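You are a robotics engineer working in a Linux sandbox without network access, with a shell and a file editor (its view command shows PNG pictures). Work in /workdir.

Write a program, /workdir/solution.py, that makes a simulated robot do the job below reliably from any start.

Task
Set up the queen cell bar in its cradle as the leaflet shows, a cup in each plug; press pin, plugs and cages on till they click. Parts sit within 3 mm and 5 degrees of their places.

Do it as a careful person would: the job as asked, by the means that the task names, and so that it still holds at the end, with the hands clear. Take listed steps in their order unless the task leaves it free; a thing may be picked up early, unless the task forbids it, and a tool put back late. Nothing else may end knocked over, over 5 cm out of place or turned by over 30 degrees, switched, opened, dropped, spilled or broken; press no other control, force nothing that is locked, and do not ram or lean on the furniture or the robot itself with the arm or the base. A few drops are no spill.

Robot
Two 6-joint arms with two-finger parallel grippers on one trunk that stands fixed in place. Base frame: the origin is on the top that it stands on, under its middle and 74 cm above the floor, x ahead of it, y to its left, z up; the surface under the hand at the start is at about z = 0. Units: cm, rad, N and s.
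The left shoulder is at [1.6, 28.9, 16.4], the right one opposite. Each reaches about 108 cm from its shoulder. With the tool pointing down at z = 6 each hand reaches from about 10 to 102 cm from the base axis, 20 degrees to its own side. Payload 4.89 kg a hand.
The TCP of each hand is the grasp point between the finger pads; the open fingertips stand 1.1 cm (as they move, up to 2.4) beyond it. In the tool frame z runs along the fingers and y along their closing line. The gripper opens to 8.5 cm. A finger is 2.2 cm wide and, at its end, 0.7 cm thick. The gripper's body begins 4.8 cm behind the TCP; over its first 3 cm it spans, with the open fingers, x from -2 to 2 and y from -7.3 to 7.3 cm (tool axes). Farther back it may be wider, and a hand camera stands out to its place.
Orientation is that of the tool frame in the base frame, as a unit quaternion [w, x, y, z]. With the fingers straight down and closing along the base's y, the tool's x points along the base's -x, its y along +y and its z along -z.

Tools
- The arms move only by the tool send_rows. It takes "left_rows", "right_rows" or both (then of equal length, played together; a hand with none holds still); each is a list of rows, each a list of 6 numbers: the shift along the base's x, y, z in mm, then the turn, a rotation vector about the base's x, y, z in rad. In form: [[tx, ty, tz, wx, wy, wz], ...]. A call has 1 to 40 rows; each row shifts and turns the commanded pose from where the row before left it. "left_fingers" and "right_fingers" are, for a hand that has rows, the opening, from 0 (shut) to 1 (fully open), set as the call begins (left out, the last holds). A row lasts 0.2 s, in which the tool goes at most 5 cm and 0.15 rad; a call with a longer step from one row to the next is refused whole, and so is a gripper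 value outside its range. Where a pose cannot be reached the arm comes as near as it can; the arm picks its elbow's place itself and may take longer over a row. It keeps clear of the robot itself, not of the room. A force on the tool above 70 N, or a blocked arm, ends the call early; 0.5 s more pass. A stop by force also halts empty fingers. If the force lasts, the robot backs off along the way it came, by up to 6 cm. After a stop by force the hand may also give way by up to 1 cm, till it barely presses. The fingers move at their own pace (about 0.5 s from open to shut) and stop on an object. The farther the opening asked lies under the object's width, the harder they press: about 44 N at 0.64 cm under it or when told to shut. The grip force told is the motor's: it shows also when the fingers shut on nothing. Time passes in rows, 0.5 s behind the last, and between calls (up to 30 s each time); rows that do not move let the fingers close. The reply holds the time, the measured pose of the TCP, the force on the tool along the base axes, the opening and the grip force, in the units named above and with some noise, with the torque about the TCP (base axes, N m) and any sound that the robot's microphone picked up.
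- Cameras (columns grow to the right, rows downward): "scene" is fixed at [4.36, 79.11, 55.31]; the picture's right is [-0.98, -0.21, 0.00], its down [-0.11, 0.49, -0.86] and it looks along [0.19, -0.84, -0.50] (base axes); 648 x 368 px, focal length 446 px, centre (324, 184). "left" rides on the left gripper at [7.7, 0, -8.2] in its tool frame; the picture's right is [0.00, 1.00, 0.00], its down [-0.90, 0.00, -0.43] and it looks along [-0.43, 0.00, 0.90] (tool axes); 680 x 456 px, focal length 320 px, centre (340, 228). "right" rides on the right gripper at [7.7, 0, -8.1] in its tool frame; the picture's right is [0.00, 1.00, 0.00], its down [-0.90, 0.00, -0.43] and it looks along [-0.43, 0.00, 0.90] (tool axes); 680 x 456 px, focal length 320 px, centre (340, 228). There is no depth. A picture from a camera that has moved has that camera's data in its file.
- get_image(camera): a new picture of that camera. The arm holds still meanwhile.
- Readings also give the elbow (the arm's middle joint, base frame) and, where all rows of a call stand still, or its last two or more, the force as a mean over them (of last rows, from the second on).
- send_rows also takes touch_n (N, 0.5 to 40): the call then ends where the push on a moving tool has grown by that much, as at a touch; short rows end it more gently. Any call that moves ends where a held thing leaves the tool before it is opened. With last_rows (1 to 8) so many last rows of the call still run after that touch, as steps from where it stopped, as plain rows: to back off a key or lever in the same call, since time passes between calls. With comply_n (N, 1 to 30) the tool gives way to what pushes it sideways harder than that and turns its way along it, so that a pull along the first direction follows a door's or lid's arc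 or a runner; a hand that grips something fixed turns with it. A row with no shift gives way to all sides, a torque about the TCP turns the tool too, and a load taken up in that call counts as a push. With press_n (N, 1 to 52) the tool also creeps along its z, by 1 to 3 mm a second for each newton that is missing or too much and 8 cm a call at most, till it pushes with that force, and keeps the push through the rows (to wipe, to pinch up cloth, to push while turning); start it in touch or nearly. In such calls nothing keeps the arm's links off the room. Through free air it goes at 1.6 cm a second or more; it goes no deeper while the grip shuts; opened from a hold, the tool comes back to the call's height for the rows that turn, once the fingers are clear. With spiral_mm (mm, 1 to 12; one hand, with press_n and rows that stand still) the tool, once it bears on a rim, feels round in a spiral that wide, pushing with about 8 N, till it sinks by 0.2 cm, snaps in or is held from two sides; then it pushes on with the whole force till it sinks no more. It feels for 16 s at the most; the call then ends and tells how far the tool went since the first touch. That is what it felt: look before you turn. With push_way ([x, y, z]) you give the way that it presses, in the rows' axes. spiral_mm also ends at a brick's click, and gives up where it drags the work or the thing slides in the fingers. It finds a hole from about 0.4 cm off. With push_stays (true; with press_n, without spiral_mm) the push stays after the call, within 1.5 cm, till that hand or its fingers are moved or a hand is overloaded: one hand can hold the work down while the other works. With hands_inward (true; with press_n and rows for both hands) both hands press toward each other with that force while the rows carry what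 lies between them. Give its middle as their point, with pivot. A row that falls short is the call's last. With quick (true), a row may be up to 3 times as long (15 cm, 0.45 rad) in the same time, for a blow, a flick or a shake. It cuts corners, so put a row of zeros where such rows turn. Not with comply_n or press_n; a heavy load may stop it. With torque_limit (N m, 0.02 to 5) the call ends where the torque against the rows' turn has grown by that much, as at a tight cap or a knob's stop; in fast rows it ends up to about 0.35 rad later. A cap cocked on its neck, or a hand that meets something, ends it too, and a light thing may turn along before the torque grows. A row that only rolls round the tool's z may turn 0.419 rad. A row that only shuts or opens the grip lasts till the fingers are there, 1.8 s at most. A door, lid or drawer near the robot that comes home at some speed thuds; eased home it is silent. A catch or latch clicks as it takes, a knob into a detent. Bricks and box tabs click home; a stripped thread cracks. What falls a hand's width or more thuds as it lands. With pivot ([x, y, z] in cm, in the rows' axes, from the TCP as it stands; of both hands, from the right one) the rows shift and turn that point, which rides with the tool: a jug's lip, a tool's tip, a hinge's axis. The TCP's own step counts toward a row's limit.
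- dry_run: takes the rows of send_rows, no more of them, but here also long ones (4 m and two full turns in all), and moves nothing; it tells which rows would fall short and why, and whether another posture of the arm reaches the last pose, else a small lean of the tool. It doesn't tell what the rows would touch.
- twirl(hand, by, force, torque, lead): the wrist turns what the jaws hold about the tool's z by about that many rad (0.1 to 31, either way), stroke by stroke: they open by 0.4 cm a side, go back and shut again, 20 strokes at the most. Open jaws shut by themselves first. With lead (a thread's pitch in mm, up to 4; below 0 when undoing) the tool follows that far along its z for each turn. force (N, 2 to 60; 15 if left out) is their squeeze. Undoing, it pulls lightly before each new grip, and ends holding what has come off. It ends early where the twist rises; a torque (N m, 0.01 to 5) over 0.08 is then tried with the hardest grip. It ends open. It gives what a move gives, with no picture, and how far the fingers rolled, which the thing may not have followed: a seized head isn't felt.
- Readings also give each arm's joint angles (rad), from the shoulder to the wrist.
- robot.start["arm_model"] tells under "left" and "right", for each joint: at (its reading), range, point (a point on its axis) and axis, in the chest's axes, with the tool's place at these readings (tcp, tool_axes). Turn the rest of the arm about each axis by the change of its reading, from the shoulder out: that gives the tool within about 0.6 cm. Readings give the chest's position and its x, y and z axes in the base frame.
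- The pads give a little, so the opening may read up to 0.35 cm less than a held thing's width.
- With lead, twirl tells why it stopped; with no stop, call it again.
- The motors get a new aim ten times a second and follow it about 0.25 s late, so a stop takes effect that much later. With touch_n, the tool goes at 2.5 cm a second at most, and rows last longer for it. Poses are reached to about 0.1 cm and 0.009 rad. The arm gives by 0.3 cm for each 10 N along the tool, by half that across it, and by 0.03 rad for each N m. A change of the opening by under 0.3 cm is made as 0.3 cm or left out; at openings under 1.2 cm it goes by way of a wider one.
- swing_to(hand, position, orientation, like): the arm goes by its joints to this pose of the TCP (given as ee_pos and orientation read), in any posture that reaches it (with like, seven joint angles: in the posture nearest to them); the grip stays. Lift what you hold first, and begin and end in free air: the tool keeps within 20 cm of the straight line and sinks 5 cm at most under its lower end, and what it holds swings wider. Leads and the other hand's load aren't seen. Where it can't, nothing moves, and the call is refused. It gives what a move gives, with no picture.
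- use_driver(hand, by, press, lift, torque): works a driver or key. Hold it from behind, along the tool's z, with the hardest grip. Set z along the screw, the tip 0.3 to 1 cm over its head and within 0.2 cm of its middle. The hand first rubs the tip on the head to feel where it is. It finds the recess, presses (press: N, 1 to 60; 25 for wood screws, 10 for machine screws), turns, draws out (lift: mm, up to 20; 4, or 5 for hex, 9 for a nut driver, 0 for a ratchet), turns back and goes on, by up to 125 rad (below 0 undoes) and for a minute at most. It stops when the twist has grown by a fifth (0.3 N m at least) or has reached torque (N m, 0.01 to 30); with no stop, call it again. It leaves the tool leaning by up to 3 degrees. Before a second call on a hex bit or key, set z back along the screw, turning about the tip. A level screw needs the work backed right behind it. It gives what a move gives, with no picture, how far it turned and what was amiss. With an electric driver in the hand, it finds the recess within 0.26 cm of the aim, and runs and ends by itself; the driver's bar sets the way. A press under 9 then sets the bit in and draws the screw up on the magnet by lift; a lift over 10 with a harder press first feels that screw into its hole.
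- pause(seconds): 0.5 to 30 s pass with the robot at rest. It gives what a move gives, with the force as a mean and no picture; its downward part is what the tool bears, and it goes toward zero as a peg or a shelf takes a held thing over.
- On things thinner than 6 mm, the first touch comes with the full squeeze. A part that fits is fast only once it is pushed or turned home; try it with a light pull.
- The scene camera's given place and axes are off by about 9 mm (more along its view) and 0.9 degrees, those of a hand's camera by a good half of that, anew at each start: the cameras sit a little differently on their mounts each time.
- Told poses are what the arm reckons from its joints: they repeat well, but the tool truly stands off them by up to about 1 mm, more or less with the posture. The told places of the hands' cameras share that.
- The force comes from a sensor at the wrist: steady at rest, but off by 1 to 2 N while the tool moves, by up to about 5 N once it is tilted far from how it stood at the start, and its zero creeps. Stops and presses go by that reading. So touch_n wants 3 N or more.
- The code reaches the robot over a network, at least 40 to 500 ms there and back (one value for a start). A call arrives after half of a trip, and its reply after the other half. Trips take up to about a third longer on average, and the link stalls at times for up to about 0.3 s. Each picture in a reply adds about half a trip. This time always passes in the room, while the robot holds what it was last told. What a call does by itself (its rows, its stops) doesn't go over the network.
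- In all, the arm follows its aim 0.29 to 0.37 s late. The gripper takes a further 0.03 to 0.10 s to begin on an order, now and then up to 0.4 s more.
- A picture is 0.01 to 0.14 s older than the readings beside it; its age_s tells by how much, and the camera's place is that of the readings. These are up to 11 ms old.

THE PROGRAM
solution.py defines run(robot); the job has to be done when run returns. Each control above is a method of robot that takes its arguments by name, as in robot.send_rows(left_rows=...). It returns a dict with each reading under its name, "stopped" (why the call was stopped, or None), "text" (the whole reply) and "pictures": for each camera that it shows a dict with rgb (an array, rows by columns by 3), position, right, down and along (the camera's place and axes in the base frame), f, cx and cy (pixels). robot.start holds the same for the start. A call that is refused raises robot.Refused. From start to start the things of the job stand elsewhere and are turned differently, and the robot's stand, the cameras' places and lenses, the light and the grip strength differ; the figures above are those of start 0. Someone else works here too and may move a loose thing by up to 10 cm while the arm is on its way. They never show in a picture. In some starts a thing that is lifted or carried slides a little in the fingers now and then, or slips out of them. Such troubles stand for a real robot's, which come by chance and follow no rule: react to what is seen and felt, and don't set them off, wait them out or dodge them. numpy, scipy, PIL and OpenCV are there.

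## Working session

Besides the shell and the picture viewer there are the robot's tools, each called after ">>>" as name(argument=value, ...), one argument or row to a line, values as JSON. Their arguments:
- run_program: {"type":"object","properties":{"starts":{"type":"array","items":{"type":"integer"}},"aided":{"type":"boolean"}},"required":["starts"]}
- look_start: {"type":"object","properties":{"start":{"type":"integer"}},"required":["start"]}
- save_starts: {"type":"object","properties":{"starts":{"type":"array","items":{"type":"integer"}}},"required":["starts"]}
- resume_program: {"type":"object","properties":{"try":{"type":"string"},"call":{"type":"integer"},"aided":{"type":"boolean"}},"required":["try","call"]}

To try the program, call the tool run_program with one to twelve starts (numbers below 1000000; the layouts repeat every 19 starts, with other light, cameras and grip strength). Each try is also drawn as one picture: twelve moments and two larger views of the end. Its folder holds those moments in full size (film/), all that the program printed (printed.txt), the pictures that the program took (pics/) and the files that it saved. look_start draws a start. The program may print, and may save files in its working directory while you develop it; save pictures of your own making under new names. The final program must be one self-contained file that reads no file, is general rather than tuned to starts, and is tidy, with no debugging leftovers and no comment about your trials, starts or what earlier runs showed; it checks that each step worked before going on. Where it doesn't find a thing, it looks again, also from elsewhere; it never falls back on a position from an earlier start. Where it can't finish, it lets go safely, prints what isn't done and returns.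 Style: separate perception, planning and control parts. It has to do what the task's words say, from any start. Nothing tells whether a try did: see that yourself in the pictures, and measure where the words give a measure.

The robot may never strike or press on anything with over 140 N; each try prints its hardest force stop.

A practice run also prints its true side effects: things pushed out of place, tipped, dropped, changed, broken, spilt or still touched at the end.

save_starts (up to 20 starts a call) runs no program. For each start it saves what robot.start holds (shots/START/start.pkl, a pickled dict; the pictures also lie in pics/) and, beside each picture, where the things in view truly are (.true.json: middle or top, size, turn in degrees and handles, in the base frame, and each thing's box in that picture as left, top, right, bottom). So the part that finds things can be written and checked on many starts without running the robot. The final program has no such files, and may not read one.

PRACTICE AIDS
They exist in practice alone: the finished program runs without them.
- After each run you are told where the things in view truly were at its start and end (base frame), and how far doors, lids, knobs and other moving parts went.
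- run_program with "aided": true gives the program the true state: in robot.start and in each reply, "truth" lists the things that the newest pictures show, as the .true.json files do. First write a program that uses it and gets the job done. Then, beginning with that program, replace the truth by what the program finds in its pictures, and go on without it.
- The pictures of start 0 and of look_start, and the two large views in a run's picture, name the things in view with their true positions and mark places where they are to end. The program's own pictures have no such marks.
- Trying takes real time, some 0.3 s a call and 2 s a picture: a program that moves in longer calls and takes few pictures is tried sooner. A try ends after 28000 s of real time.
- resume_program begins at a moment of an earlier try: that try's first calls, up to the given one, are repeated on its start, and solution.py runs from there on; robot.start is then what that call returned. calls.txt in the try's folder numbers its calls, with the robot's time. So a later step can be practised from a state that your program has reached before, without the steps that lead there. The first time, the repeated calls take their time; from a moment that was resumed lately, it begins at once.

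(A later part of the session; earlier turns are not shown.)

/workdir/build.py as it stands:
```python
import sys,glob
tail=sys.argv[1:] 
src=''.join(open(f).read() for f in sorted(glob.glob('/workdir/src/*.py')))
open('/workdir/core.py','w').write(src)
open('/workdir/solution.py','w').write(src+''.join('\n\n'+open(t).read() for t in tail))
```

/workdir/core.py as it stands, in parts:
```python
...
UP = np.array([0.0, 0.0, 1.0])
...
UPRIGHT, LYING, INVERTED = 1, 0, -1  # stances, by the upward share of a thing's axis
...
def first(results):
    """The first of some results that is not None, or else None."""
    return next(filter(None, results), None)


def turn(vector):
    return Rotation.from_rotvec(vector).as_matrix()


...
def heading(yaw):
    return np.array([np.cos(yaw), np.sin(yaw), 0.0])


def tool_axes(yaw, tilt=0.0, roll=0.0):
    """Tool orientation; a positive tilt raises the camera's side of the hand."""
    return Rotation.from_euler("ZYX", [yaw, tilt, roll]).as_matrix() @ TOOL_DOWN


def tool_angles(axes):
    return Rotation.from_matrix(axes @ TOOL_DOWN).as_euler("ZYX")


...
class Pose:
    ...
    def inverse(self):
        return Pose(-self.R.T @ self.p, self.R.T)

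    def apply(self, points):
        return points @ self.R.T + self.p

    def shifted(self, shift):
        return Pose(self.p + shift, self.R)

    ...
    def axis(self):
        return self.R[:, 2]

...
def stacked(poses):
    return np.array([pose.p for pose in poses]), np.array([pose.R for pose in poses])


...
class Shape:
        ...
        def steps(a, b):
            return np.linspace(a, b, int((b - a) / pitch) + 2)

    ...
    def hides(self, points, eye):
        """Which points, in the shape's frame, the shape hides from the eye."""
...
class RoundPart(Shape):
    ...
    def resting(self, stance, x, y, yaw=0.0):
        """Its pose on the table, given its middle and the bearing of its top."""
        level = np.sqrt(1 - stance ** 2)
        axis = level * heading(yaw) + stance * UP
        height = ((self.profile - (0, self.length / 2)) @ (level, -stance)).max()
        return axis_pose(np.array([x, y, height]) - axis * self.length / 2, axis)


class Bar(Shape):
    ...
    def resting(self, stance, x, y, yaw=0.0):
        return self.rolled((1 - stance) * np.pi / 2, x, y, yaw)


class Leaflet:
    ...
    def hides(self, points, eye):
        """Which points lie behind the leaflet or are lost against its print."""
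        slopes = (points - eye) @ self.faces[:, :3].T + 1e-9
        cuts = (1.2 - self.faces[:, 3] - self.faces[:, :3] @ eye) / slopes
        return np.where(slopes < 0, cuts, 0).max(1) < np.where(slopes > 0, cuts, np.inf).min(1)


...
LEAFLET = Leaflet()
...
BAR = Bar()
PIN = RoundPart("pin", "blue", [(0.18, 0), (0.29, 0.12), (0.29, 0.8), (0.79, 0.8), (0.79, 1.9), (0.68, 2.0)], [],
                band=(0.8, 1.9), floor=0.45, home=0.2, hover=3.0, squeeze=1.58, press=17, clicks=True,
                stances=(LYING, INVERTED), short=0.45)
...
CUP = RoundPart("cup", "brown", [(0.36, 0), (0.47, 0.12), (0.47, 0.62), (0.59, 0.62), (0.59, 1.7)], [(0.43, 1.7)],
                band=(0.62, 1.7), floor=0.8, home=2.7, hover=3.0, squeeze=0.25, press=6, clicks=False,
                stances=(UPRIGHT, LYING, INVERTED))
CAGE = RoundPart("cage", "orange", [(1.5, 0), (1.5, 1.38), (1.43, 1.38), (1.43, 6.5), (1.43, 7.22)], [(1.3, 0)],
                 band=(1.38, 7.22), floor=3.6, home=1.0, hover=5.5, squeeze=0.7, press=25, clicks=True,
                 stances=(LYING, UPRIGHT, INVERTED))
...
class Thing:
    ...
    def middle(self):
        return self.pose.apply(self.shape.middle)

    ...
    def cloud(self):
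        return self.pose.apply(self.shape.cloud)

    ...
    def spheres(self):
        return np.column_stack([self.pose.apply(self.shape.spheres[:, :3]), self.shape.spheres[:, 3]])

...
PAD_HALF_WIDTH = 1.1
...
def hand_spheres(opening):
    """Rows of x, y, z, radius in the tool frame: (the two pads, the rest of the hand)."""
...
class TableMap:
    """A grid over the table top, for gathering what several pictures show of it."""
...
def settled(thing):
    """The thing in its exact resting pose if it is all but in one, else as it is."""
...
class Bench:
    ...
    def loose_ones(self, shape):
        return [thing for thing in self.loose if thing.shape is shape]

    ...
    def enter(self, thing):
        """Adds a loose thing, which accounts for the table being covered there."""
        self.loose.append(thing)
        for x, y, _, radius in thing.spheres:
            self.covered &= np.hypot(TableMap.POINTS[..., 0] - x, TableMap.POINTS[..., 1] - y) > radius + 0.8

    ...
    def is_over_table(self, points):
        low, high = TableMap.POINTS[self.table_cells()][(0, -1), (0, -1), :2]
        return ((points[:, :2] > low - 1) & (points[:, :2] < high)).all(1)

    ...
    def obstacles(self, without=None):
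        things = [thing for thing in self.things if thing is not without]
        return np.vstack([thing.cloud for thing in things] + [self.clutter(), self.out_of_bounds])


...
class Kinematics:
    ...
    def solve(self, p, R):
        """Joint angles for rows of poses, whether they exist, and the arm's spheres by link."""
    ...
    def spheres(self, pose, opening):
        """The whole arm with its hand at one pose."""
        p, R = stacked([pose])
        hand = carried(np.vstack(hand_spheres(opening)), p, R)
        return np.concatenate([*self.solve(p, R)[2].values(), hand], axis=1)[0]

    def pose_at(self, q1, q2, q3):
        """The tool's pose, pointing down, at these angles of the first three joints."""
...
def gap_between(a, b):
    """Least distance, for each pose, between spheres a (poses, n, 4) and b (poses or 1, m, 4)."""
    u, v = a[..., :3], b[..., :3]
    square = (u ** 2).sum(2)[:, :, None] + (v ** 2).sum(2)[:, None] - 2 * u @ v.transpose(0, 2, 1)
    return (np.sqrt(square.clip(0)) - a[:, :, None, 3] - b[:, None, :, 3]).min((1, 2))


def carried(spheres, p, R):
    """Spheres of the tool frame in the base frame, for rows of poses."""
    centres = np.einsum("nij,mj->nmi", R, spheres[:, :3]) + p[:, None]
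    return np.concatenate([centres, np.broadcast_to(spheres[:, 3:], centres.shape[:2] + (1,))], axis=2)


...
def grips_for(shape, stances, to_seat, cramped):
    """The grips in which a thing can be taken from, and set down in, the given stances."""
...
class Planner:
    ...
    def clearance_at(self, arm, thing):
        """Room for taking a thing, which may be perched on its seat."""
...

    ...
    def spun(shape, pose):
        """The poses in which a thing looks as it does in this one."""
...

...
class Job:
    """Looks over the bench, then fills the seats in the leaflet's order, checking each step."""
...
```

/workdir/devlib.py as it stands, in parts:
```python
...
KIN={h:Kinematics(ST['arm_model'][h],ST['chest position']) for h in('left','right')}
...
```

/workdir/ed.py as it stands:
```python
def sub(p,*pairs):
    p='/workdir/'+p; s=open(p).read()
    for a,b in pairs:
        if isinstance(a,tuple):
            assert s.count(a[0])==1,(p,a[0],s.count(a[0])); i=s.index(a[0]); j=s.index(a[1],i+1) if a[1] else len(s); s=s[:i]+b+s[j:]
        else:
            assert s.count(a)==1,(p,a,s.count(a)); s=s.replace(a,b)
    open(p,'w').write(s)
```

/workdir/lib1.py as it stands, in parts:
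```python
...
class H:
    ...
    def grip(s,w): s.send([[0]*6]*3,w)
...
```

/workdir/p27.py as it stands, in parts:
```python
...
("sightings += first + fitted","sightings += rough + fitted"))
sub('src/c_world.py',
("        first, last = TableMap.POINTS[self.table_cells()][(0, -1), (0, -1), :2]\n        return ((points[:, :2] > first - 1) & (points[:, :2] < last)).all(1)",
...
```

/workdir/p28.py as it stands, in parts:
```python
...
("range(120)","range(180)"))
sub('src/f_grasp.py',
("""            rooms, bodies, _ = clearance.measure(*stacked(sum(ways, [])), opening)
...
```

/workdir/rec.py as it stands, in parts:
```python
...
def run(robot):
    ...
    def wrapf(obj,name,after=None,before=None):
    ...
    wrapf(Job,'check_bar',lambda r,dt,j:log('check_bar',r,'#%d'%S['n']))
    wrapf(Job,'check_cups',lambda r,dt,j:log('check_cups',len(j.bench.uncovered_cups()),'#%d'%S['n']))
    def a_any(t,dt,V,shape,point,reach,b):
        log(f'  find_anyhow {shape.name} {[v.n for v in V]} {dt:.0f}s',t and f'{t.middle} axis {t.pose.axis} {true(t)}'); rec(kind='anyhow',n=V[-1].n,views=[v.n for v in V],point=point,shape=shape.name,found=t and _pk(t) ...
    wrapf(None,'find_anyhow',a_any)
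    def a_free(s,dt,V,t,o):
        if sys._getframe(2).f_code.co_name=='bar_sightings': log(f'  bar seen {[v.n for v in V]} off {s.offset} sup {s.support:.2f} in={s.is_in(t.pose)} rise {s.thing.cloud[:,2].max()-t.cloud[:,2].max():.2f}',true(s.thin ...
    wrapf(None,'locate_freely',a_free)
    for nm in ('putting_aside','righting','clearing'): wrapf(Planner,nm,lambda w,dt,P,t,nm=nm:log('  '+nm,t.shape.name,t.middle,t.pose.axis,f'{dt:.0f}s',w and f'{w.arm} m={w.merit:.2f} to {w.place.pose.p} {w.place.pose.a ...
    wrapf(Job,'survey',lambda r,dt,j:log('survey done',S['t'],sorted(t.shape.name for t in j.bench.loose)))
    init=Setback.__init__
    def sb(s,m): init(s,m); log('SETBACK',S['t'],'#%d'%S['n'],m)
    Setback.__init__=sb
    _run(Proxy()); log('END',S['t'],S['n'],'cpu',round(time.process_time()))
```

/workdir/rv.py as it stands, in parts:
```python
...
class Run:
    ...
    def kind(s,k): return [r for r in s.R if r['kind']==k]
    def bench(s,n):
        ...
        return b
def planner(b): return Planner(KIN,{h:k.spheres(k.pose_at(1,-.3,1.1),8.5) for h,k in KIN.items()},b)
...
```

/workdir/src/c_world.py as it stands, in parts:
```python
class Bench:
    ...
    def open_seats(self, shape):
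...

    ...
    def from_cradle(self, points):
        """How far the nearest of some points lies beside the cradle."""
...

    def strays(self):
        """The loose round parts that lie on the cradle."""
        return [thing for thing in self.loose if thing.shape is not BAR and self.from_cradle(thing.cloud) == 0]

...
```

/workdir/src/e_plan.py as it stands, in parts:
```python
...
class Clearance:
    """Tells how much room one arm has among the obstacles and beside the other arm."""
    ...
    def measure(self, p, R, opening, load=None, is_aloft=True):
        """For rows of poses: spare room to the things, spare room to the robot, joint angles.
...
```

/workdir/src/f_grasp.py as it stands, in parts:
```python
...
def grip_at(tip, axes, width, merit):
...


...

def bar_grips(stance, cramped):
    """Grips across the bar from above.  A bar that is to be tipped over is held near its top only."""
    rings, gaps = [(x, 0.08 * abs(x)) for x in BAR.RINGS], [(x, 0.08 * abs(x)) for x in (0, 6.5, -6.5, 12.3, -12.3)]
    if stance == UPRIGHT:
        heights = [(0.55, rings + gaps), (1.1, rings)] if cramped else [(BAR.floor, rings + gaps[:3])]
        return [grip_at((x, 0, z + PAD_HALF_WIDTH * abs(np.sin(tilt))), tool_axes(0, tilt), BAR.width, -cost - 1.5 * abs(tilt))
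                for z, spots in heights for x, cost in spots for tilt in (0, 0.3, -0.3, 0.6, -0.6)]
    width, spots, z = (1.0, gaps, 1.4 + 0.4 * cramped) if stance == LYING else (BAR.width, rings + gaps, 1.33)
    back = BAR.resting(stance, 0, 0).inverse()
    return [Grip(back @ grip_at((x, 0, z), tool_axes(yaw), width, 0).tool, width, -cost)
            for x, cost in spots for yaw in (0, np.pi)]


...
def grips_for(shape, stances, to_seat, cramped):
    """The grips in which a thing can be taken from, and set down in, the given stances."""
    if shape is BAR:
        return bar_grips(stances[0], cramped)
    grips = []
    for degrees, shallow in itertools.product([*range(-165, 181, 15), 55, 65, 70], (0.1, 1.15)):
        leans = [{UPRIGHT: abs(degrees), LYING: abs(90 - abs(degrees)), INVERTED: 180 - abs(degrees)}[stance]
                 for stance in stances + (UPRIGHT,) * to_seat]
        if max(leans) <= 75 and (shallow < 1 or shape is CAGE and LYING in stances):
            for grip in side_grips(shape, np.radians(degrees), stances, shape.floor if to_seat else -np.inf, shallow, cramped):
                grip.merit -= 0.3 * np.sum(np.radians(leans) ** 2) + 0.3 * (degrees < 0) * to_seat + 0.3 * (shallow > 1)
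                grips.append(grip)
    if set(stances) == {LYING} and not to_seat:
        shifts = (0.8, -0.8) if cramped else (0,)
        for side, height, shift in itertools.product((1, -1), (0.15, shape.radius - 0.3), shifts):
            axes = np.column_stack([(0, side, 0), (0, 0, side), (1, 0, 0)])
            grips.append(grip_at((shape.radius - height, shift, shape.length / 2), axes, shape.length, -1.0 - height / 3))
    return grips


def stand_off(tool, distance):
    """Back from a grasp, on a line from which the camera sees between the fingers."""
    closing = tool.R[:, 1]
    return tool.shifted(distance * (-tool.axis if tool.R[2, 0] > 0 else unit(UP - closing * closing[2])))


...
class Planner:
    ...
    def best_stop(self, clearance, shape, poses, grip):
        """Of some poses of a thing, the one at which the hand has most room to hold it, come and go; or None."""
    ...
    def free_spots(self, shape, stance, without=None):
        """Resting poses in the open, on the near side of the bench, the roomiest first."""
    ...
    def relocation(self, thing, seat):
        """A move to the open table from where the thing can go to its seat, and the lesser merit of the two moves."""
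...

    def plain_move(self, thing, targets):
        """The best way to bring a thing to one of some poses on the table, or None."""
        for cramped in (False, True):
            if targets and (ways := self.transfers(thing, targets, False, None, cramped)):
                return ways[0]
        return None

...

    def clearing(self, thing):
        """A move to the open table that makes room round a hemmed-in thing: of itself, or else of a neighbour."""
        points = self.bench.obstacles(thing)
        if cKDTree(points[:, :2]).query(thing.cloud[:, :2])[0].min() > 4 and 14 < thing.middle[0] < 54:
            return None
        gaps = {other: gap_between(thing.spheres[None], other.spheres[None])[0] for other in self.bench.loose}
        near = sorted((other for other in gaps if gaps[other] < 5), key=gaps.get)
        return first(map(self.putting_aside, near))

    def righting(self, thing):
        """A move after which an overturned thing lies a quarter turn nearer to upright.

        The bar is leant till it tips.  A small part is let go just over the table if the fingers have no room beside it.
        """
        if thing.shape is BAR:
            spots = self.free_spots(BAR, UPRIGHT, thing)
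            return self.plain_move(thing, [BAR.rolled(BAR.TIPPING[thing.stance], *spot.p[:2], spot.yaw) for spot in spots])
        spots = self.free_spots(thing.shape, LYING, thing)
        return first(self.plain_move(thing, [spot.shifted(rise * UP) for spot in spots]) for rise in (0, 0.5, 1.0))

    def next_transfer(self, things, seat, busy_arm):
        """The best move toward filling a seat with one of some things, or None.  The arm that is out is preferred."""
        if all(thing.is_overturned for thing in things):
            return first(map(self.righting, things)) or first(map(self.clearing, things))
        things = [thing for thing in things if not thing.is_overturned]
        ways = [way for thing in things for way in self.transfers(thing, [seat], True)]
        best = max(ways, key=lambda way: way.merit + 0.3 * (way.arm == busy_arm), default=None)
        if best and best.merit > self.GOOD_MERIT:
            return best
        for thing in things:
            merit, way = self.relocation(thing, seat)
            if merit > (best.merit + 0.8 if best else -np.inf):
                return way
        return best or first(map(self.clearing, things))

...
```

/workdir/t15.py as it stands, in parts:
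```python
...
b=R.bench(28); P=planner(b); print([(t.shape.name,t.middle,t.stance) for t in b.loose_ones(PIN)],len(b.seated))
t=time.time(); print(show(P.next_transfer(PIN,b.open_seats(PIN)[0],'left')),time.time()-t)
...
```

```bash
cd /workdir && cat > t29.py <<'EOF'
from rv import *
R=Run('026_start4'); b=R.bench(40); P=planner(b); t=b.loose_ones(PIN)[-1]
for arm in KIN:
    C=P.clearance_at(arm,t)
    for g in grips_for(PIN,(LYING,LYING),False,False):
        tools=[p@g.tool for p in P.spun(PIN,t.pose)]
        room,body,q=C.measure(*stacked(tools),g.width+.6)
        for k in range(2):
            if tools[k].axis[2]<0: print(arm,g.width,np.degrees(tool_angles(tools[k].R)).round(),'room %.2f body %.2f'%(room[k],body[k]),q[k].round(2))
print(KIN['right'].low,KIN['right'].high)
EOF
python t29.py
```

```text
left 1.58 [ 96. -75.  -0.] room -inf body -inf [1.28 1.56 0.   0.25 1.75 3.09]
left 1.58 [ 96. -60.  -0.] room -inf body -inf [1.27 1.51 0.   0.47 1.73 3.05]
left 1.58 [ 96. -45.  -0.] room -inf body -inf [1.26 1.46 0.   0.69 1.71 3.  ]
left 1.58 [ 96. -30.  -0.] room -inf body -inf [1.25 1.43 0.   0.92 1.67 2.96]
left 1.58 [ 96. -15.  -0.] room -inf body -inf [1.24 1.31 0.22 1.28 1.63 2.93]
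left 1.58 [96.  0.  0.] room 1.05 body -5.03 [1.22 1.02 0.86 1.88 1.57 2.91]
left 1.58 [96. 15.  0.] room 1.03 body -3.61 [1.2  0.89 1.2  2.35 1.51 2.89]
left 1.58 [96. 30.  0.] room 1.03 body -2.59 [1.18 0.85 1.43 2.79 1.43 2.9 ]
left 1.58 [96. 45.  0.] room 1.01 body -2.21 [1.16 0.89 1.57 3.22 1.36 2.93]
left 1.58 [96. 60.  0.] room -3.39 body -1.83 [1.14 0.99 1.61 3.63 1.29 2.98]
left 1.58 [96. 75.  0.] room -inf body -inf [1.12 1.15 1.55 3.99 1.25 3.05]
left 1.58 [-84. -75.  -0.] room -10.76 body -1.09 [ 1.12  1.15  1.55  3.99  1.25 -0.09]
left 1.58 [-84. -60.  -0.] room -3.39 body -1.83 [ 1.14  0.99  1.61  3.63  1.29 -0.16]
left 1.58 [-84. -45.  -0.] room 0.51 body -2.21 [ 1.16  0.89  1.57  3.22  1.36 -0.22]
left 1.58 [-84. -30.  -0.] room 1.03 body -2.59 [ 1.18  0.85  1.43  2.79  1.43 -0.24]
left 1.58 [-84. -15.  -0.] room 1.03 body -3.61 [ 1.2   0.89  1.2   2.35  1.51 -0.25]
left 1.58 [-84.   0.   0.] room 1.02 body -5.03 [ 1.22  1.02  0.86  1.88  1.57 -0.24]
left 1.58 [-84.  15.   0.] room -inf body -inf [ 1.24  1.31  0.22  1.28  1.63 -0.21]
left 1.58 [-84.  30.   0.] room -inf body -inf [ 1.25  1.43  0.    0.92  1.67 -0.18]
left 1.58 [-84.  45.   0.] room -inf body -inf [ 1.26  1.46  0.    0.69  1.71 -0.14]
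left 1.58 [-84.  60.   0.] room -inf body -inf [ 1.27  1.51  0.    0.47  1.73 -0.09]
left 1.58 [-84.  75.   0.] room -inf body -inf [ 1.28  1.56  0.    0.25  1.75 -0.05]
left 1.58 [-84. -35.  -0.] room 1.04 body -2.43 [ 1.17  0.86  1.49  2.93  1.41 -0.24]
left 1.58 [-84. -25.  -0.] room 1.03 body -2.86 [ 1.19  0.86  1.36  2.64  1.46 -0.25]
left 1.58 [-84. -20.  -0.] room 1.03 body -3.21 [ 1.2   0.87  1.29  2.5   1.48 -0.25]
left 2.0 [6. 0. 0.] room 1.08 body -5.04 [1.22 1.02 0.86 1.88 1.57 1.34]
left 2.0 [6. 0. 0.] room 1.42 body -5.03 [1.22 1.02 0.86 1.87 1.57 1.34]
left 2.0 [-174.    0.    0.] room 1.08 body -5.04 [ 1.22  1.02  0.86  1.88  1.57 -1.81]
left 2.0 [-174.    0.    0.] room 1.42 body -5.03 [ 1.22  1.02  0.86  1.87  1.57 -1.81]
right 1.58 [ 96. -75.  -0.] room -inf body -inf [-1.36  0.37  2.55  1.61  1.48 -3.12]
right 1.58 [ 96. -60.  -0.] room -inf body -inf [-1.35  0.08  2.64  1.68  1.48 -3.09]
right 1.58 [ 96. -45.  -0.] room -inf body -inf [-1.33 -0.26  2.73  1.69  1.48 -3.05]
right 1.58 [ 96. -30.  -0.] room -inf body -inf [-1.29 -0.65  2.8   1.64  1.49 -2.99]
right 1.58 [ 96. -15.  -0.] room -inf body -inf [-1.19 -1.04  2.85  1.56  1.5  -2.88]
right 1.58 [96.  0.  0.] room -inf body -inf [-0.94 -1.27  2.9   1.63  1.57 -2.63]
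right 1.58 [96. 15.  0.] room -inf body -inf [-0.45 -1.02  2.96  2.08  1.79 -2.15]
right 1.58 [96. 30.  0.] room -inf body -inf [ 0.03 -0.46  2.95  2.55  2.09 -1.67]
right 1.58 [96. 45.  0.] room -inf body -inf [ 0.34 -0.09  2.88  2.57  2.33 -1.26]
right 1.58 [96. 60.  0.] room 0.93 body -2.39 [ 0.52  0.16  2.77  2.33  2.49 -0.85]
right 1.58 [96. 75.  0.] room -2.14 body -3.37 [ 0.61  0.39  2.64  1.96  2.58 -0.44]
right 1.58 [-84. -75.  -0.] room -6.73 body -0.16 [0.61 0.39 2.64 1.96 2.58 2.7 ]
right 1.58 [-84. -60.  -0.] room -3.13 body 0.18 [0.52 0.16 2.77 2.33 2.49 2.29]
right 1.58 [-84. -45.  -0.] room -inf body -inf [ 0.34 -0.09  2.88  2.57  2.33  1.89]
right 1.58 [-84. -30.  -0.] room -inf body -inf [ 0.03 -0.46  2.95  2.55  2.09  1.47]
right 1.58 [-84. -15.  -0.] room -inf body -inf [-0.45 -1.02  2.96  2.08  1.79  0.99]
right 1.58 [-84.   0.   0.] room -inf body -inf [-0.94 -1.27  2.9   1.63  1.57  0.51]
right 1.58 [-84.  15.   0.] room -inf body -inf [-1.19 -1.04  2.85  1.56  1.5   0.26]
right 1.58 [-84.  30.   0.] room -inf body -inf [-1.29 -0.65  2.8   1.64  1.49  0.15]
right 1.58 [-84.  45.   0.] room 0.89 body -6.70 [-1.33 -0.26  2.73  1.69  1.48  0.09]
right 1.58 [-84.  60.   0.] room 0.28 body -3.37 [-1.35  0.08  2.64  1.68  1.48  0.05]
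right 1.58 [-84.  75.   0.] room -2.14 body 0.07 [-1.36  0.37  2.55  1.61  1.48  0.02]
right 1.58 [-84. -35.  -0.] room -inf body -inf [ 0.15 -0.31  2.94  2.6   2.18  1.61]
right 1.58 [-84. -25.  -0.] room -inf body -inf [-0.12 -0.63  2.97  2.44  1.99  1.32]
right 1.58 [-84. -20.  -0.] room -inf body -inf [-0.27 -0.83  2.97  2.27  1.89  1.16]
right 2.0 [6. 0. 0.] room -inf body -inf [-0.95 -1.27  2.9   1.63  1.57 -1.06]
right 2.0 [6. 0. 0.] room -inf body -inf [-0.95 -1.27  2.89  1.62  1.57 -1.06]
right 2.0 [-174.    0.    0.] room -inf body -inf [-0.95 -1.27  2.9   1.63  1.57  2.08]
right 2.0 [-174.    0.    0.] room -inf body -inf [-0.95 -1.27  2.89  1.62  1.57  2.08]
[-2.907 -1.598  0.3   -1.092 -2.907 -2.994] [2.907 1.895 2.802 4.705 2.907 2.994]
```

```bash
cd /workdir && cat > t30.py <<'EOF'
from rv import *
K=KIN['left']; O=KIN['right']
pose=Pose(np.array([21.9,-41.2,2.3]),tool_axes(np.radians(-84)))
q,e,L=K.solve(*stacked([pose])); qo,eo,Lo=O.solve(*stacked([O.pose_at(1,-.3,1.1)])); Lo['mast']=Clearance.MAST[None]; Lo['hand']=carried(np.vstack(hand_spheres(8.5)),*stacked([O.pose_at(1,-.3,1.1)]))
print(K.base,K.mirror)
for a in L:
    print(a,L[a][0,0],L[a][0,-1],{b:round(float(gap_between(L[a],Lo[b])[0]),1) for b in Lo})
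for a in Lo: print(a,Lo[a][0,0],Lo[a][0,-1])
EOF
python t30.py; ls start0/pics runs/026_start4/film | head -30
```

```text
[ 6.01 41.99 16.41] [ 1. -1.  1.]
column [ 6.01 41.99  2.41  7.6 ] [ 6.01 41.99 16.41  7.6 ] {'column': 68.8, 'shoulder': 62.7, 'upper': 64.5, 'elbow': 83.3, 'fore': 85.7, 'wrist': 69.5, 'cuff': 83.4, 'mast': 28.9, 'hand': 59.4}
shoulder [ 2.249 40.627 16.41   6.4  ] [-8.563 36.71  16.41   6.4  ] {'column': 66.1, 'shoulder': 57.6, 'upper': 59.6, 'elbow': 77.9, 'fore': 84.4, 'wrist': 69.1, 'cuff': 83.2, 'mast': 24.8, 'hand': 58.0}
upper [-6.965 37.289 16.41   5.3  ] [ 5.4    3.165 38.522  5.3  ] {'column': 37.4, 'shoulder': 33.0, 'upper': 33.4, 'elbow': 42.7, 'fore': 44.1, 'wrist': 31.6, 'cuff': 43.8, 'mast': 0.3, 'hand': 18.9}
elbow [ 3.801  2.586 38.522  6.4  ] [17.716  7.627 38.522  6.4  ] {'column': 35.8, 'shoulder': 31.0, 'upper': 31.3, 'elbow': 40.5, 'fore': 42.6, 'wrist': 30.5, 'cuff': 42.7, 'mast': -2.5, 'hand': 17.5}
fore [17.716  7.627 38.522  4.6  ] [ 30.434 -27.472  26.5     4.6  ] {'column': 18.0, 'shoulder': 21.1, 'upper': 28.1, 'elbow': 39.5, 'fore': 41.0, 'wrist': 35.0, 'cuff': 44.2, 'mast': 13.9, 'hand': 23.7}
wrist [ 32.032 -26.893  26.5     4.6  ] [ 21.9 -41.2  18.5   4.4] {'column': 4.0, 'shoulder': 8.6, 'upper': 15.9, 'elbow': 27.2, 'fore': 29.0, 'wrist': 45.1, 'cuff': 45.7, 'mast': 28.2, 'hand': 31.8}
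cuff [ 30.434 -27.472  26.5     7.2  ] [ 30.434 -27.472  26.5     7.2  ] {'column': 15.4, 'shoulder': 18.5, 'upper': 25.6, 'elbow': 36.9, 'fore': 38.4, 'wrist': 44.7, 'cuff': 45.8, 'mast': 30.5, 'hand': 31.6}
column [  6.01 -42.01   2.41   7.6 ] [  6.01 -42.01  16.41   7.6 ]
shoulder [  2.644 -39.849  16.41    6.4  ] [ -7.033 -33.635  16.41    6.4  ]
upper [ -5.602 -34.554  16.41    5.3  ] [-12.388 -45.122  57.012   5.3  ]
elbow [-13.819 -44.204  57.012   6.4  ] [ -1.365 -52.2    57.012   6.4  ]
fore [ -1.365 -52.2    57.012   4.6  ] [ 13.836 -28.526  84.337   4.6  ]
wrist [ 15.267 -29.444  84.337   4.6  ] [  8.553 -13.249  76.337   4.4  ]
cuff [ 13.836 -28.526  84.337   7.2  ] [ 13.836 -28.526  84.337   7.2  ]
mast [-0.3  0.   2.   6. ] [-9.9  0.  66.   6. ]
hand [  5.571 -10.027  59.037   0.   ] [10.714 -9.883 71.737  1.9  ]
runs/026_start4/film:
00_0s.png
01_25s.png
02_45s.png
03_85s.png
04_102s.png
05_128s.png
06_152s.png
07_196s.png
08_236s.png
09_301s.png
10_377s.png
11_460s.png

start0/pics:
000_left.json
000_left.png
000_right.json
000_right.png
000_scene.json
000_scene.png
```

View /workdir/runs/026_start4/film.png

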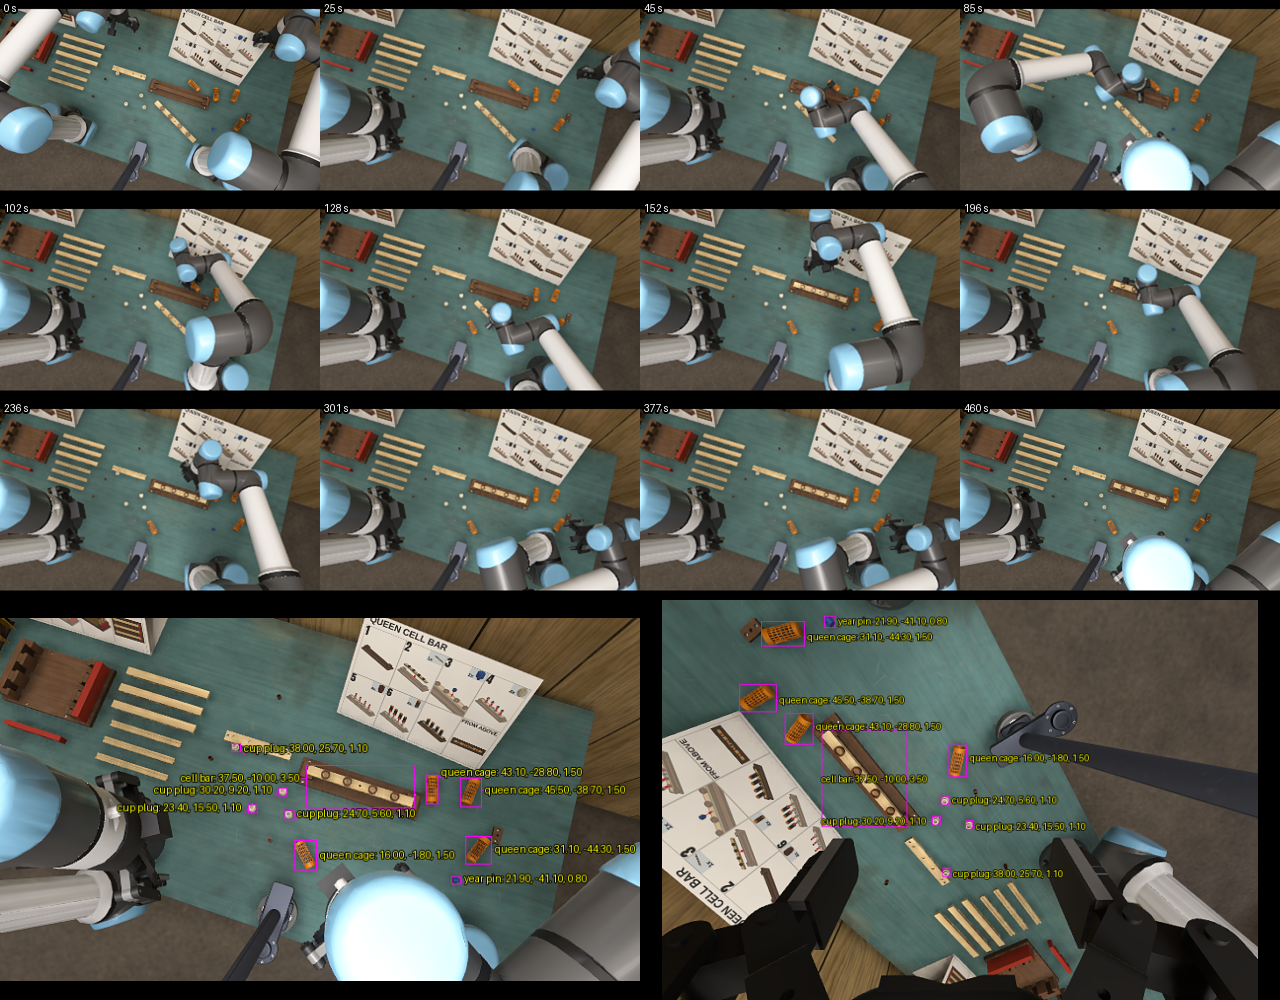

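```bash
cd /workdir && cat > p29.py <<'EOF'
from ed import sub
sub('src/f_grasp.py',
("""def bar_grips(stance, cramped):""",'''def end_grips(part, cramped):
    """Grips on both ends of a lying part: from above, or if cramped also off centre or leaning about its axis."""
    ways = [(0.0, height, shift) for height in (0.15, part.radius - 0.3) for shift in ((0.8, -0.8) if cramped else (0,))]
    ways += [(lean, 0.15, 0) for lean in (0.45, -0.45, 0.8, -0.8) if cramped]
    grips = []
    for (lean, height, shift), side in itertools.product(ways, (1, -1)):
        spin = turn(UP * lean)
        depth = (part.radius - height) / (np.cos(lean) + abs(np.sin(lean)))
        tip = spin @ (depth, shift + np.sign(lean) * (PAD_HALF_WIDTH - depth), part.length / 2)
        grips.append(grip_at(tip, spin @ np.column_stack([(0, side, 0), (0, 0, side), (1, 0, 0)]), part.length,
                             -1.0 - height / 3))
    return grips


def bar_grips(stance, cramped):'''),
(("    if set(stances) == {LYING} and not to_seat:","\n\ndef stand_off"),
'''    return grips + (end_grips(shape, cramped) if set(stances) == {LYING} and not to_seat else [])
'''))
sub('src/c_world.py',("self.from_cradle(thing.cloud) == 0]","self.from_cradle(thing.spheres[:, :3]) == 0]"))
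EOF
python p29.py && python build.py && cat > t31.py <<'EOF'
from rv import *
R=Run('026_start14'); b=R.bench(70); P=planner(b); t=b.loose_ones(CUP)[-1]; seat=b.open_seats(CUP)[0]
for pose in P.free_spots(CUP,LYING,t)[:16]:
    u=Thing(CUP,pose); b.loose.remove(t); b.loose.append(u); t0=time.time(); m,w=P.relocation(u,seat); print(u.middle,pose.axis,round(m,2),'%.1f'%(time.time()-t0)); b.loose.remove(u); b.loose.append(t)
R=Run('026_start4'); b=R.bench(40); P=planner(b); t=b.loose_ones(PIN)[-1]; t0=time.time()
w=P.next_transfer([t],b.open_seats(PIN)[0],'right'); print(time.time()-t0,w and (w.arm,w.merit,w.grip.width,np.degrees(tool_angles((w.pick.pose@w.grip.tool).R))))
EOF
cat > t32.py <<'EOF'
# where can a lone thing be picked at all?
from rv import *
R=Run('026_start4'); b=R.bench(40); P=planner(b)
CL={a:Clearance(KIN[a],P.resting_spheres['left' if a=='right' else 'right'],np.array([[200.,0,0]])) for a in KIN}
for shape,st in ((PIN,LYING),(CUP,UPRIGHT),(CAGE,LYING)):
    print(shape.name)
    G=[g for cr in (False,True) for s2 in {st} for g in grips_for(shape,(st,s2),False,cr)]
    for x in range(32,-1,-4):
        row=''
        for y in range(-78,-5,4):
            n=0; yaws=np.arange(8)*np.pi/4 if st==LYING else [0]
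            for yaw in yaws:
                poses=P.spun(shape,shape.resting(st,x,y,yaw)); ok=False
                for a in ('right','left'):
                    tools=[p@g.tool for g in G for p in poses]; W=[g for g in G for p in poses]
                    p,Rr=stacked(tools); keep=(Rr[:,2,2]<-.2); idx=np.flatnonzero(keep); room,body,q=CL[a].measure(p[keep],Rr[keep],shape.width+.6)
                    for g in list(dict.fromkeys(W[i] for i in idx[np.argsort(-body)] [:int(((room>-.25)&(body>0)).sum())+5]))[:12]:
                        if P.best_stop(CL[a],shape,poses,g): ok=True; break
                    if ok: break
                n+=ok
            row+=' .' if n==len(yaws) else '%2d'%n
        print('%3d'%x,row,flush=True)
    print('   ',''.join('%2d'%(abs(y)//10) for y in range(-78,-5,4)))
EOF
python t31.py & timeout 550 python t32.py > v/reach.txt; wait; cat v/reach.txt
```

```text
[20.    0.    0.59] [1. 0. 0.] -inf 2.9
[20.   -0.    0.59] [0.707 0.707 0.   ] 2.33 2.5
[20.   -0.    0.59] [0. 1. 0.] 2.55 2.7
[20.   -0.    0.59] [-0.707  0.707  0.   ] 2.61 2.4
[20.   -0.    0.59] [-1.  0.  0.] -inf 2.1
[20.    0.    0.59] [-0.707 -0.707  0.   ] 2.63 2.4
[20.    0.    0.59] [-0. -1.  0.] 2.57 2.6
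[20.    0.    0.59] [ 0.707 -0.707  0.   ] 1.67 2.4
[ 20.   -12.     0.59] [1. 0. 0.] -inf 2.8
[ 20.   -12.     0.59] [0.707 0.707 0.   ] 1.84 2.5
[ 20.   -12.     0.59] [0. 1. 0.] 2.94 2.5
[ 20.   -12.     0.59] [-0.707  0.707  0.   ] 2.09 2.2
[ 20.   -12.     0.59] [-1.  0.  0.] 2.42 2.1
[ 20.   -12.     0.59] [-0.707 -0.707  0.   ] 2.21 2.1
[ 20.   -12.     0.59] [-0. -1.  0.] 1.97 2.3
[ 20.   -12.     0.59] [ 0.707 -0.707  0.   ] 2.07 2.8
12.651932716369629 ('right', np.float64(2.4057339735473726), 2.0, array([ 6.447, 25.783, -0.   ]))
pin
 32  5 6 6 6 6 6 . 6 6 6 . . . . . . . . .
 28  4 6 6 6 6 . . . . . . . . . . . . . .
 24  4 4 . . 6 . . . . . . . . . . . . . .
 20  6 6 . 6 6 . . . . . . . . . . . . . .
 16  6 6 . 7 . . . . 3 1 3 . . . . 7 . . .
 12  6 6 . . . . . 1 0 0 0 1 . . . 6 . . .
  8  6 6 6 . . . . 0 0 0 0 0 . . . 6 . . .
  4  6 6 6 . . . . 0 0 0 0 0 6 . . . . . 0
  0  6 . 7 6 . . . 1 0 0 0 1 . . . . . 3 0
     7 7 7 6 6 5 5 5 4 4 3 3 3 2 2 1 1 1 0
cup
 32  0 0 0 0 0 0 . 0 . 0 0 0 0 0 0 0 0 0 0
 28  0 0 0 0 0 0 . . 0 . . . 0 0 0 0 0 0 0
 24  0 0 0 0 0 . . . . . . . . 0 0 0 0 0 0
 20  0 0 0 0 0 . . . . . . . . 0 0 0 . . .
 16  0 0 0 0 0 . . . . . . . . . 0 0 . . .
 12  0 0 0 0 . . . . 0 0 0 . . . . 0 . . .
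  8  0 0 0 0 . . . 0 0 0 0 0 . . . . . . .
  4  0 0 0 0 . . . 0 0 0 0 0 . . . . . . 0
  0  0 0 0 0 . . . . 0 0 0 . . . . . . . 0
     7 7 7 6 6 5 5 5 4 4 3 3 3 2 2 1 1 1 0
cage
 32  5 6 6 7 6 7 . . . . . . . . . . . . .
 28  4 6 7 7 . . . . . . . . . . . . . . .
 24  4 5 . 6 . . . . . . . . . . . . . . .
 20  6 6 . 7 . . . . . . . . . . . . . . .
 16  6 6 . . . . . 6 0 0 0 . . . . . . . .
 12  7 . . 7 . . . 0 0 0 0 0 . . . . . . .
  8  7 6 . . . . 4 0 0 0 0 0 4 . . . . . 4
  4  7 . . . . . 4 0 0 0 0 0 4 . . . . 4 0
  0  7 . . . . . . 0 0 0 0 0 . . . . . 0 0
     7 7 7 6 6 5 5 5 4 4 3 3 3 2 2 1 1 1 0
```

```bash
cd /workdir && cat > p30.py <<'EOF'
from ed import sub
sub('src/f_grasp.py',
("""    def plain_move(self, thing, targets):""",'''    def turning(self, thing, seat):
        """A move that lays a thing on the open table, so turned that a relocation can follow; or None."""
        for pose in self.free_spots(thing.shape, LYING) if thing.shape is not BAR else ():
            if (way := self.plain_move(thing, [pose])) and self.relocation(Thing(thing.shape, pose), seat)[1]:
                return way
        return None

    def plain_move(self, thing, targets):'''),
(("    def clearing(self, thing):","\n    def righting"),
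'''    def clearing(self, thing):
        """A move to the open table of a neighbour that hems a thing in, or None."""
        gaps = {other: gap_between(thing.spheres[None], other.spheres[None])[0]
                for other in self.bench.loose if other is not thing}
        return first(map(self.putting_aside, sorted((other for other in gaps if gaps[other] < 7), key=gaps.get)))
'''),
("return best or first(map(self.clearing, things))","return best or first(self.turning(thing, seat) or self.clearing(thing) for thing in things)"))
sub('rec.py',("('putting_aside','righting','clearing'): wrapf(Planner,nm,lambda w,dt,P,t,nm=nm:","('putting_aside','righting','clearing','turning'): wrapf(Planner,nm,lambda w,dt,P,t,*a,nm=nm:"))
EOF
python p30.py && python build.py && cat > t31.py <<'EOF'
from rv import *
R=Run('026_start14'); b=R.bench(70); P=planner(b); t=b.loose_ones(CUP)[-1]; seat=b.open_seats(CUP)[0]
t0=time.time(); w=P.next_transfer([t],seat,'right'); print(time.time()-t0,w and (w.arm,w.merit,w.grip.width,np.degrees(tool_angles((w.pick.pose@w.grip.tool).R)),w.place.pose.p,w.place.pose.axis))
EOF
python t31.py; ls t*.py | tr '\n' ' '
```

```text
8.151505947113037 ('right', np.float64(3.965888547345955), 1.18, array([27.845,  0.   ,  0.   ]), array([19.399, -0.601,  0.59 ]), array([0.707, 0.707, 0.   ]))
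t1.py t10.py t11.py t12.py t13.py t14.py t15.py t16.py t17.py t18.py t19.py t2.py t20.py t21.py t22.py t23.py t24.py t25.py t26.py t27.py t28.py t29.py t3.py t30.py t31.py t32.py t4.py t5.py t6.py t7.py t7b.py t8.py t9.py 
```

```bash
cd /workdir && cat > t33.py <<'EOF'
# planning fuzz: a needed part lies somewhere else; is there a chain of moves to its seat?
from rv import *
seed=int(sys.argv[1]); rng=np.random.default_rng(seed); T=time.time()
runs=[]
for d in sorted(glob.glob('runs/02[3456]*')):
    R=Run(d[5:]); B=R.kind('bench')
    if B and len(B[0]['bare'])*8>=TableMap.POINTS.shape[0]*TableMap.POINTS.shape[1]: runs.append((d[5:],R,[r['n'] for r in B if r['n']>20]))
print(len(runs),sorted({int(r[0].split('start')[1])%19 for r in runs}))
def free(b,t,me):
    pts=b.obstacles(me); return cKDTree(pts).query(t.cloud)[0].min()>0.3 and b.is_over_table(t.cloud).all() and min(np.linalg.norm(t.cloud[:,:2]-k.base[:2],axis=1).min() for k in KIN.values())>8.5 and np.linalg.norm(t.cloud[:,:2],axis=1).min()>6 and not any(LEAFLET.hides(o.pose.inverse().apply(t.middle[None]),o.pose.inverse().apply(t.middle+.1*UP))[0] for o in b.fixed[1:])
k=0
while time.time()-T<float(sys.argv[2]):
    name,R,ns=runs[rng.integers(len(runs))]; n=ns[rng.integers(len(ns))]; b=R.bench(n); P=planner(b)
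    seats=[(s,seat) for s in Job.STEPS for seat in b.open_seats(s)]
    if not seats or not b.loose_ones(seats[0][0]): continue
    shape,seat=seats[0]; L=b.loose_ones(shape); old=L[rng.integers(len(L))]
    fall=rng.random()<.5
    for _ in range(30):
        a=rng.uniform(0,2*np.pi)
        if fall: c=old.middle+(seat.p-old.middle)*rng.uniform(0,1)+abs(rng.normal(0,8))*heading(a); st=shape.rests[rng.integers(len(shape.rests))]
        else: c=old.middle+rng.uniform(4,10)*heading(a); st=shape.stances[0]
        t=Thing(shape,shape.resting(st,*c[:2],rng.uniform(0,2*np.pi)),10)
        if free(b,t,old): break
    else: continue
    b.loose.remove(old); b.enter(t); start=t; steps=[]; t0=time.time(); k+=1
    for i in range(6):
        w=P.next_transfer([t],seat,'right')
        if not w: steps.append('NONE'); break
        if w.to_seat: steps.append('seat %.1f'%w.merit); break
        u=Thing(w.thing.shape,w.place.pose,10); s=u.shape
        if s is BAR and not abs(u.pose.axis[2])>.99: u=Thing(BAR,BAR.resting(w.thing.stance+1,*u.middle[:2],u.pose.yaw),10)
        elif s is not BAR: u=settled(Thing(s,u.pose.shifted(-u.cloud[:,2].min()*UP),10))
        steps.append(('self' if w.thing is t else s.name)+' %.1f'%w.merit); b.loose.remove(w.thing); b.enter(u)
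        if w.thing is t: t=u
    bad=not steps[-1].startswith('seat')
    print('BAD' if bad else 'ok ',name,n,shape.name,'fall' if fall else 'moved',start.middle.round(1),start.pose.axis.round(2),round(start.pose.yaw,2),steps,'%.0fs'%(time.time()-t0),flush=True)
    if bad: pickle.dump((name,n,shape.name,old.middle,start.pose.p,start.pose.R),open(f'v/bad_{seed}_{k}.pkl','wb'))
EOF
rm -f v/bad_*; python t33.py 1 520 > v/f1.txt 2>&1 & python t33.py 2 520 > v/f2.txt 2>&1; wait; head -1 v/f1.txt; cat v/f1.txt v/f2.txt | cut -c1-3 | sort | uniq -c; grep -h -v "^ok" v/f1.txt v/f2.txt
```

```text
34 [0, 2, 3, 4, 5, 6, 7, 9, 10, 11, 12, 13, 14, 15, 16]
      2 34 
      3 BAD
    398 ok 
34 [0, 2, 3, 4, 5, 6, 7, 9, 10, 11, 12, 13, 14, 15, 16]
BAD 026_start33 33 plug moved [ 5.3 32.3  1.1] [0. 0. 1.] 0.0 ['NONE'] 24s
BAD 026_start32 43 cup moved [ 6.6 -3.3  0.8] [0. 0. 1.] 0.0 ['NONE'] 17s
BAD 024_start29 32 plug fall [13.3 33.   1.1] [-0.9  -0.14  0.41] -2.99 ['NONE'] 21s
34 [0, 2, 3, 4, 5, 6, 7, 9, 10, 11, 12, 13, 14, 15, 16]
```

```bash
cd /workdir && python build.py rec.py
```

```text
(no output)
```

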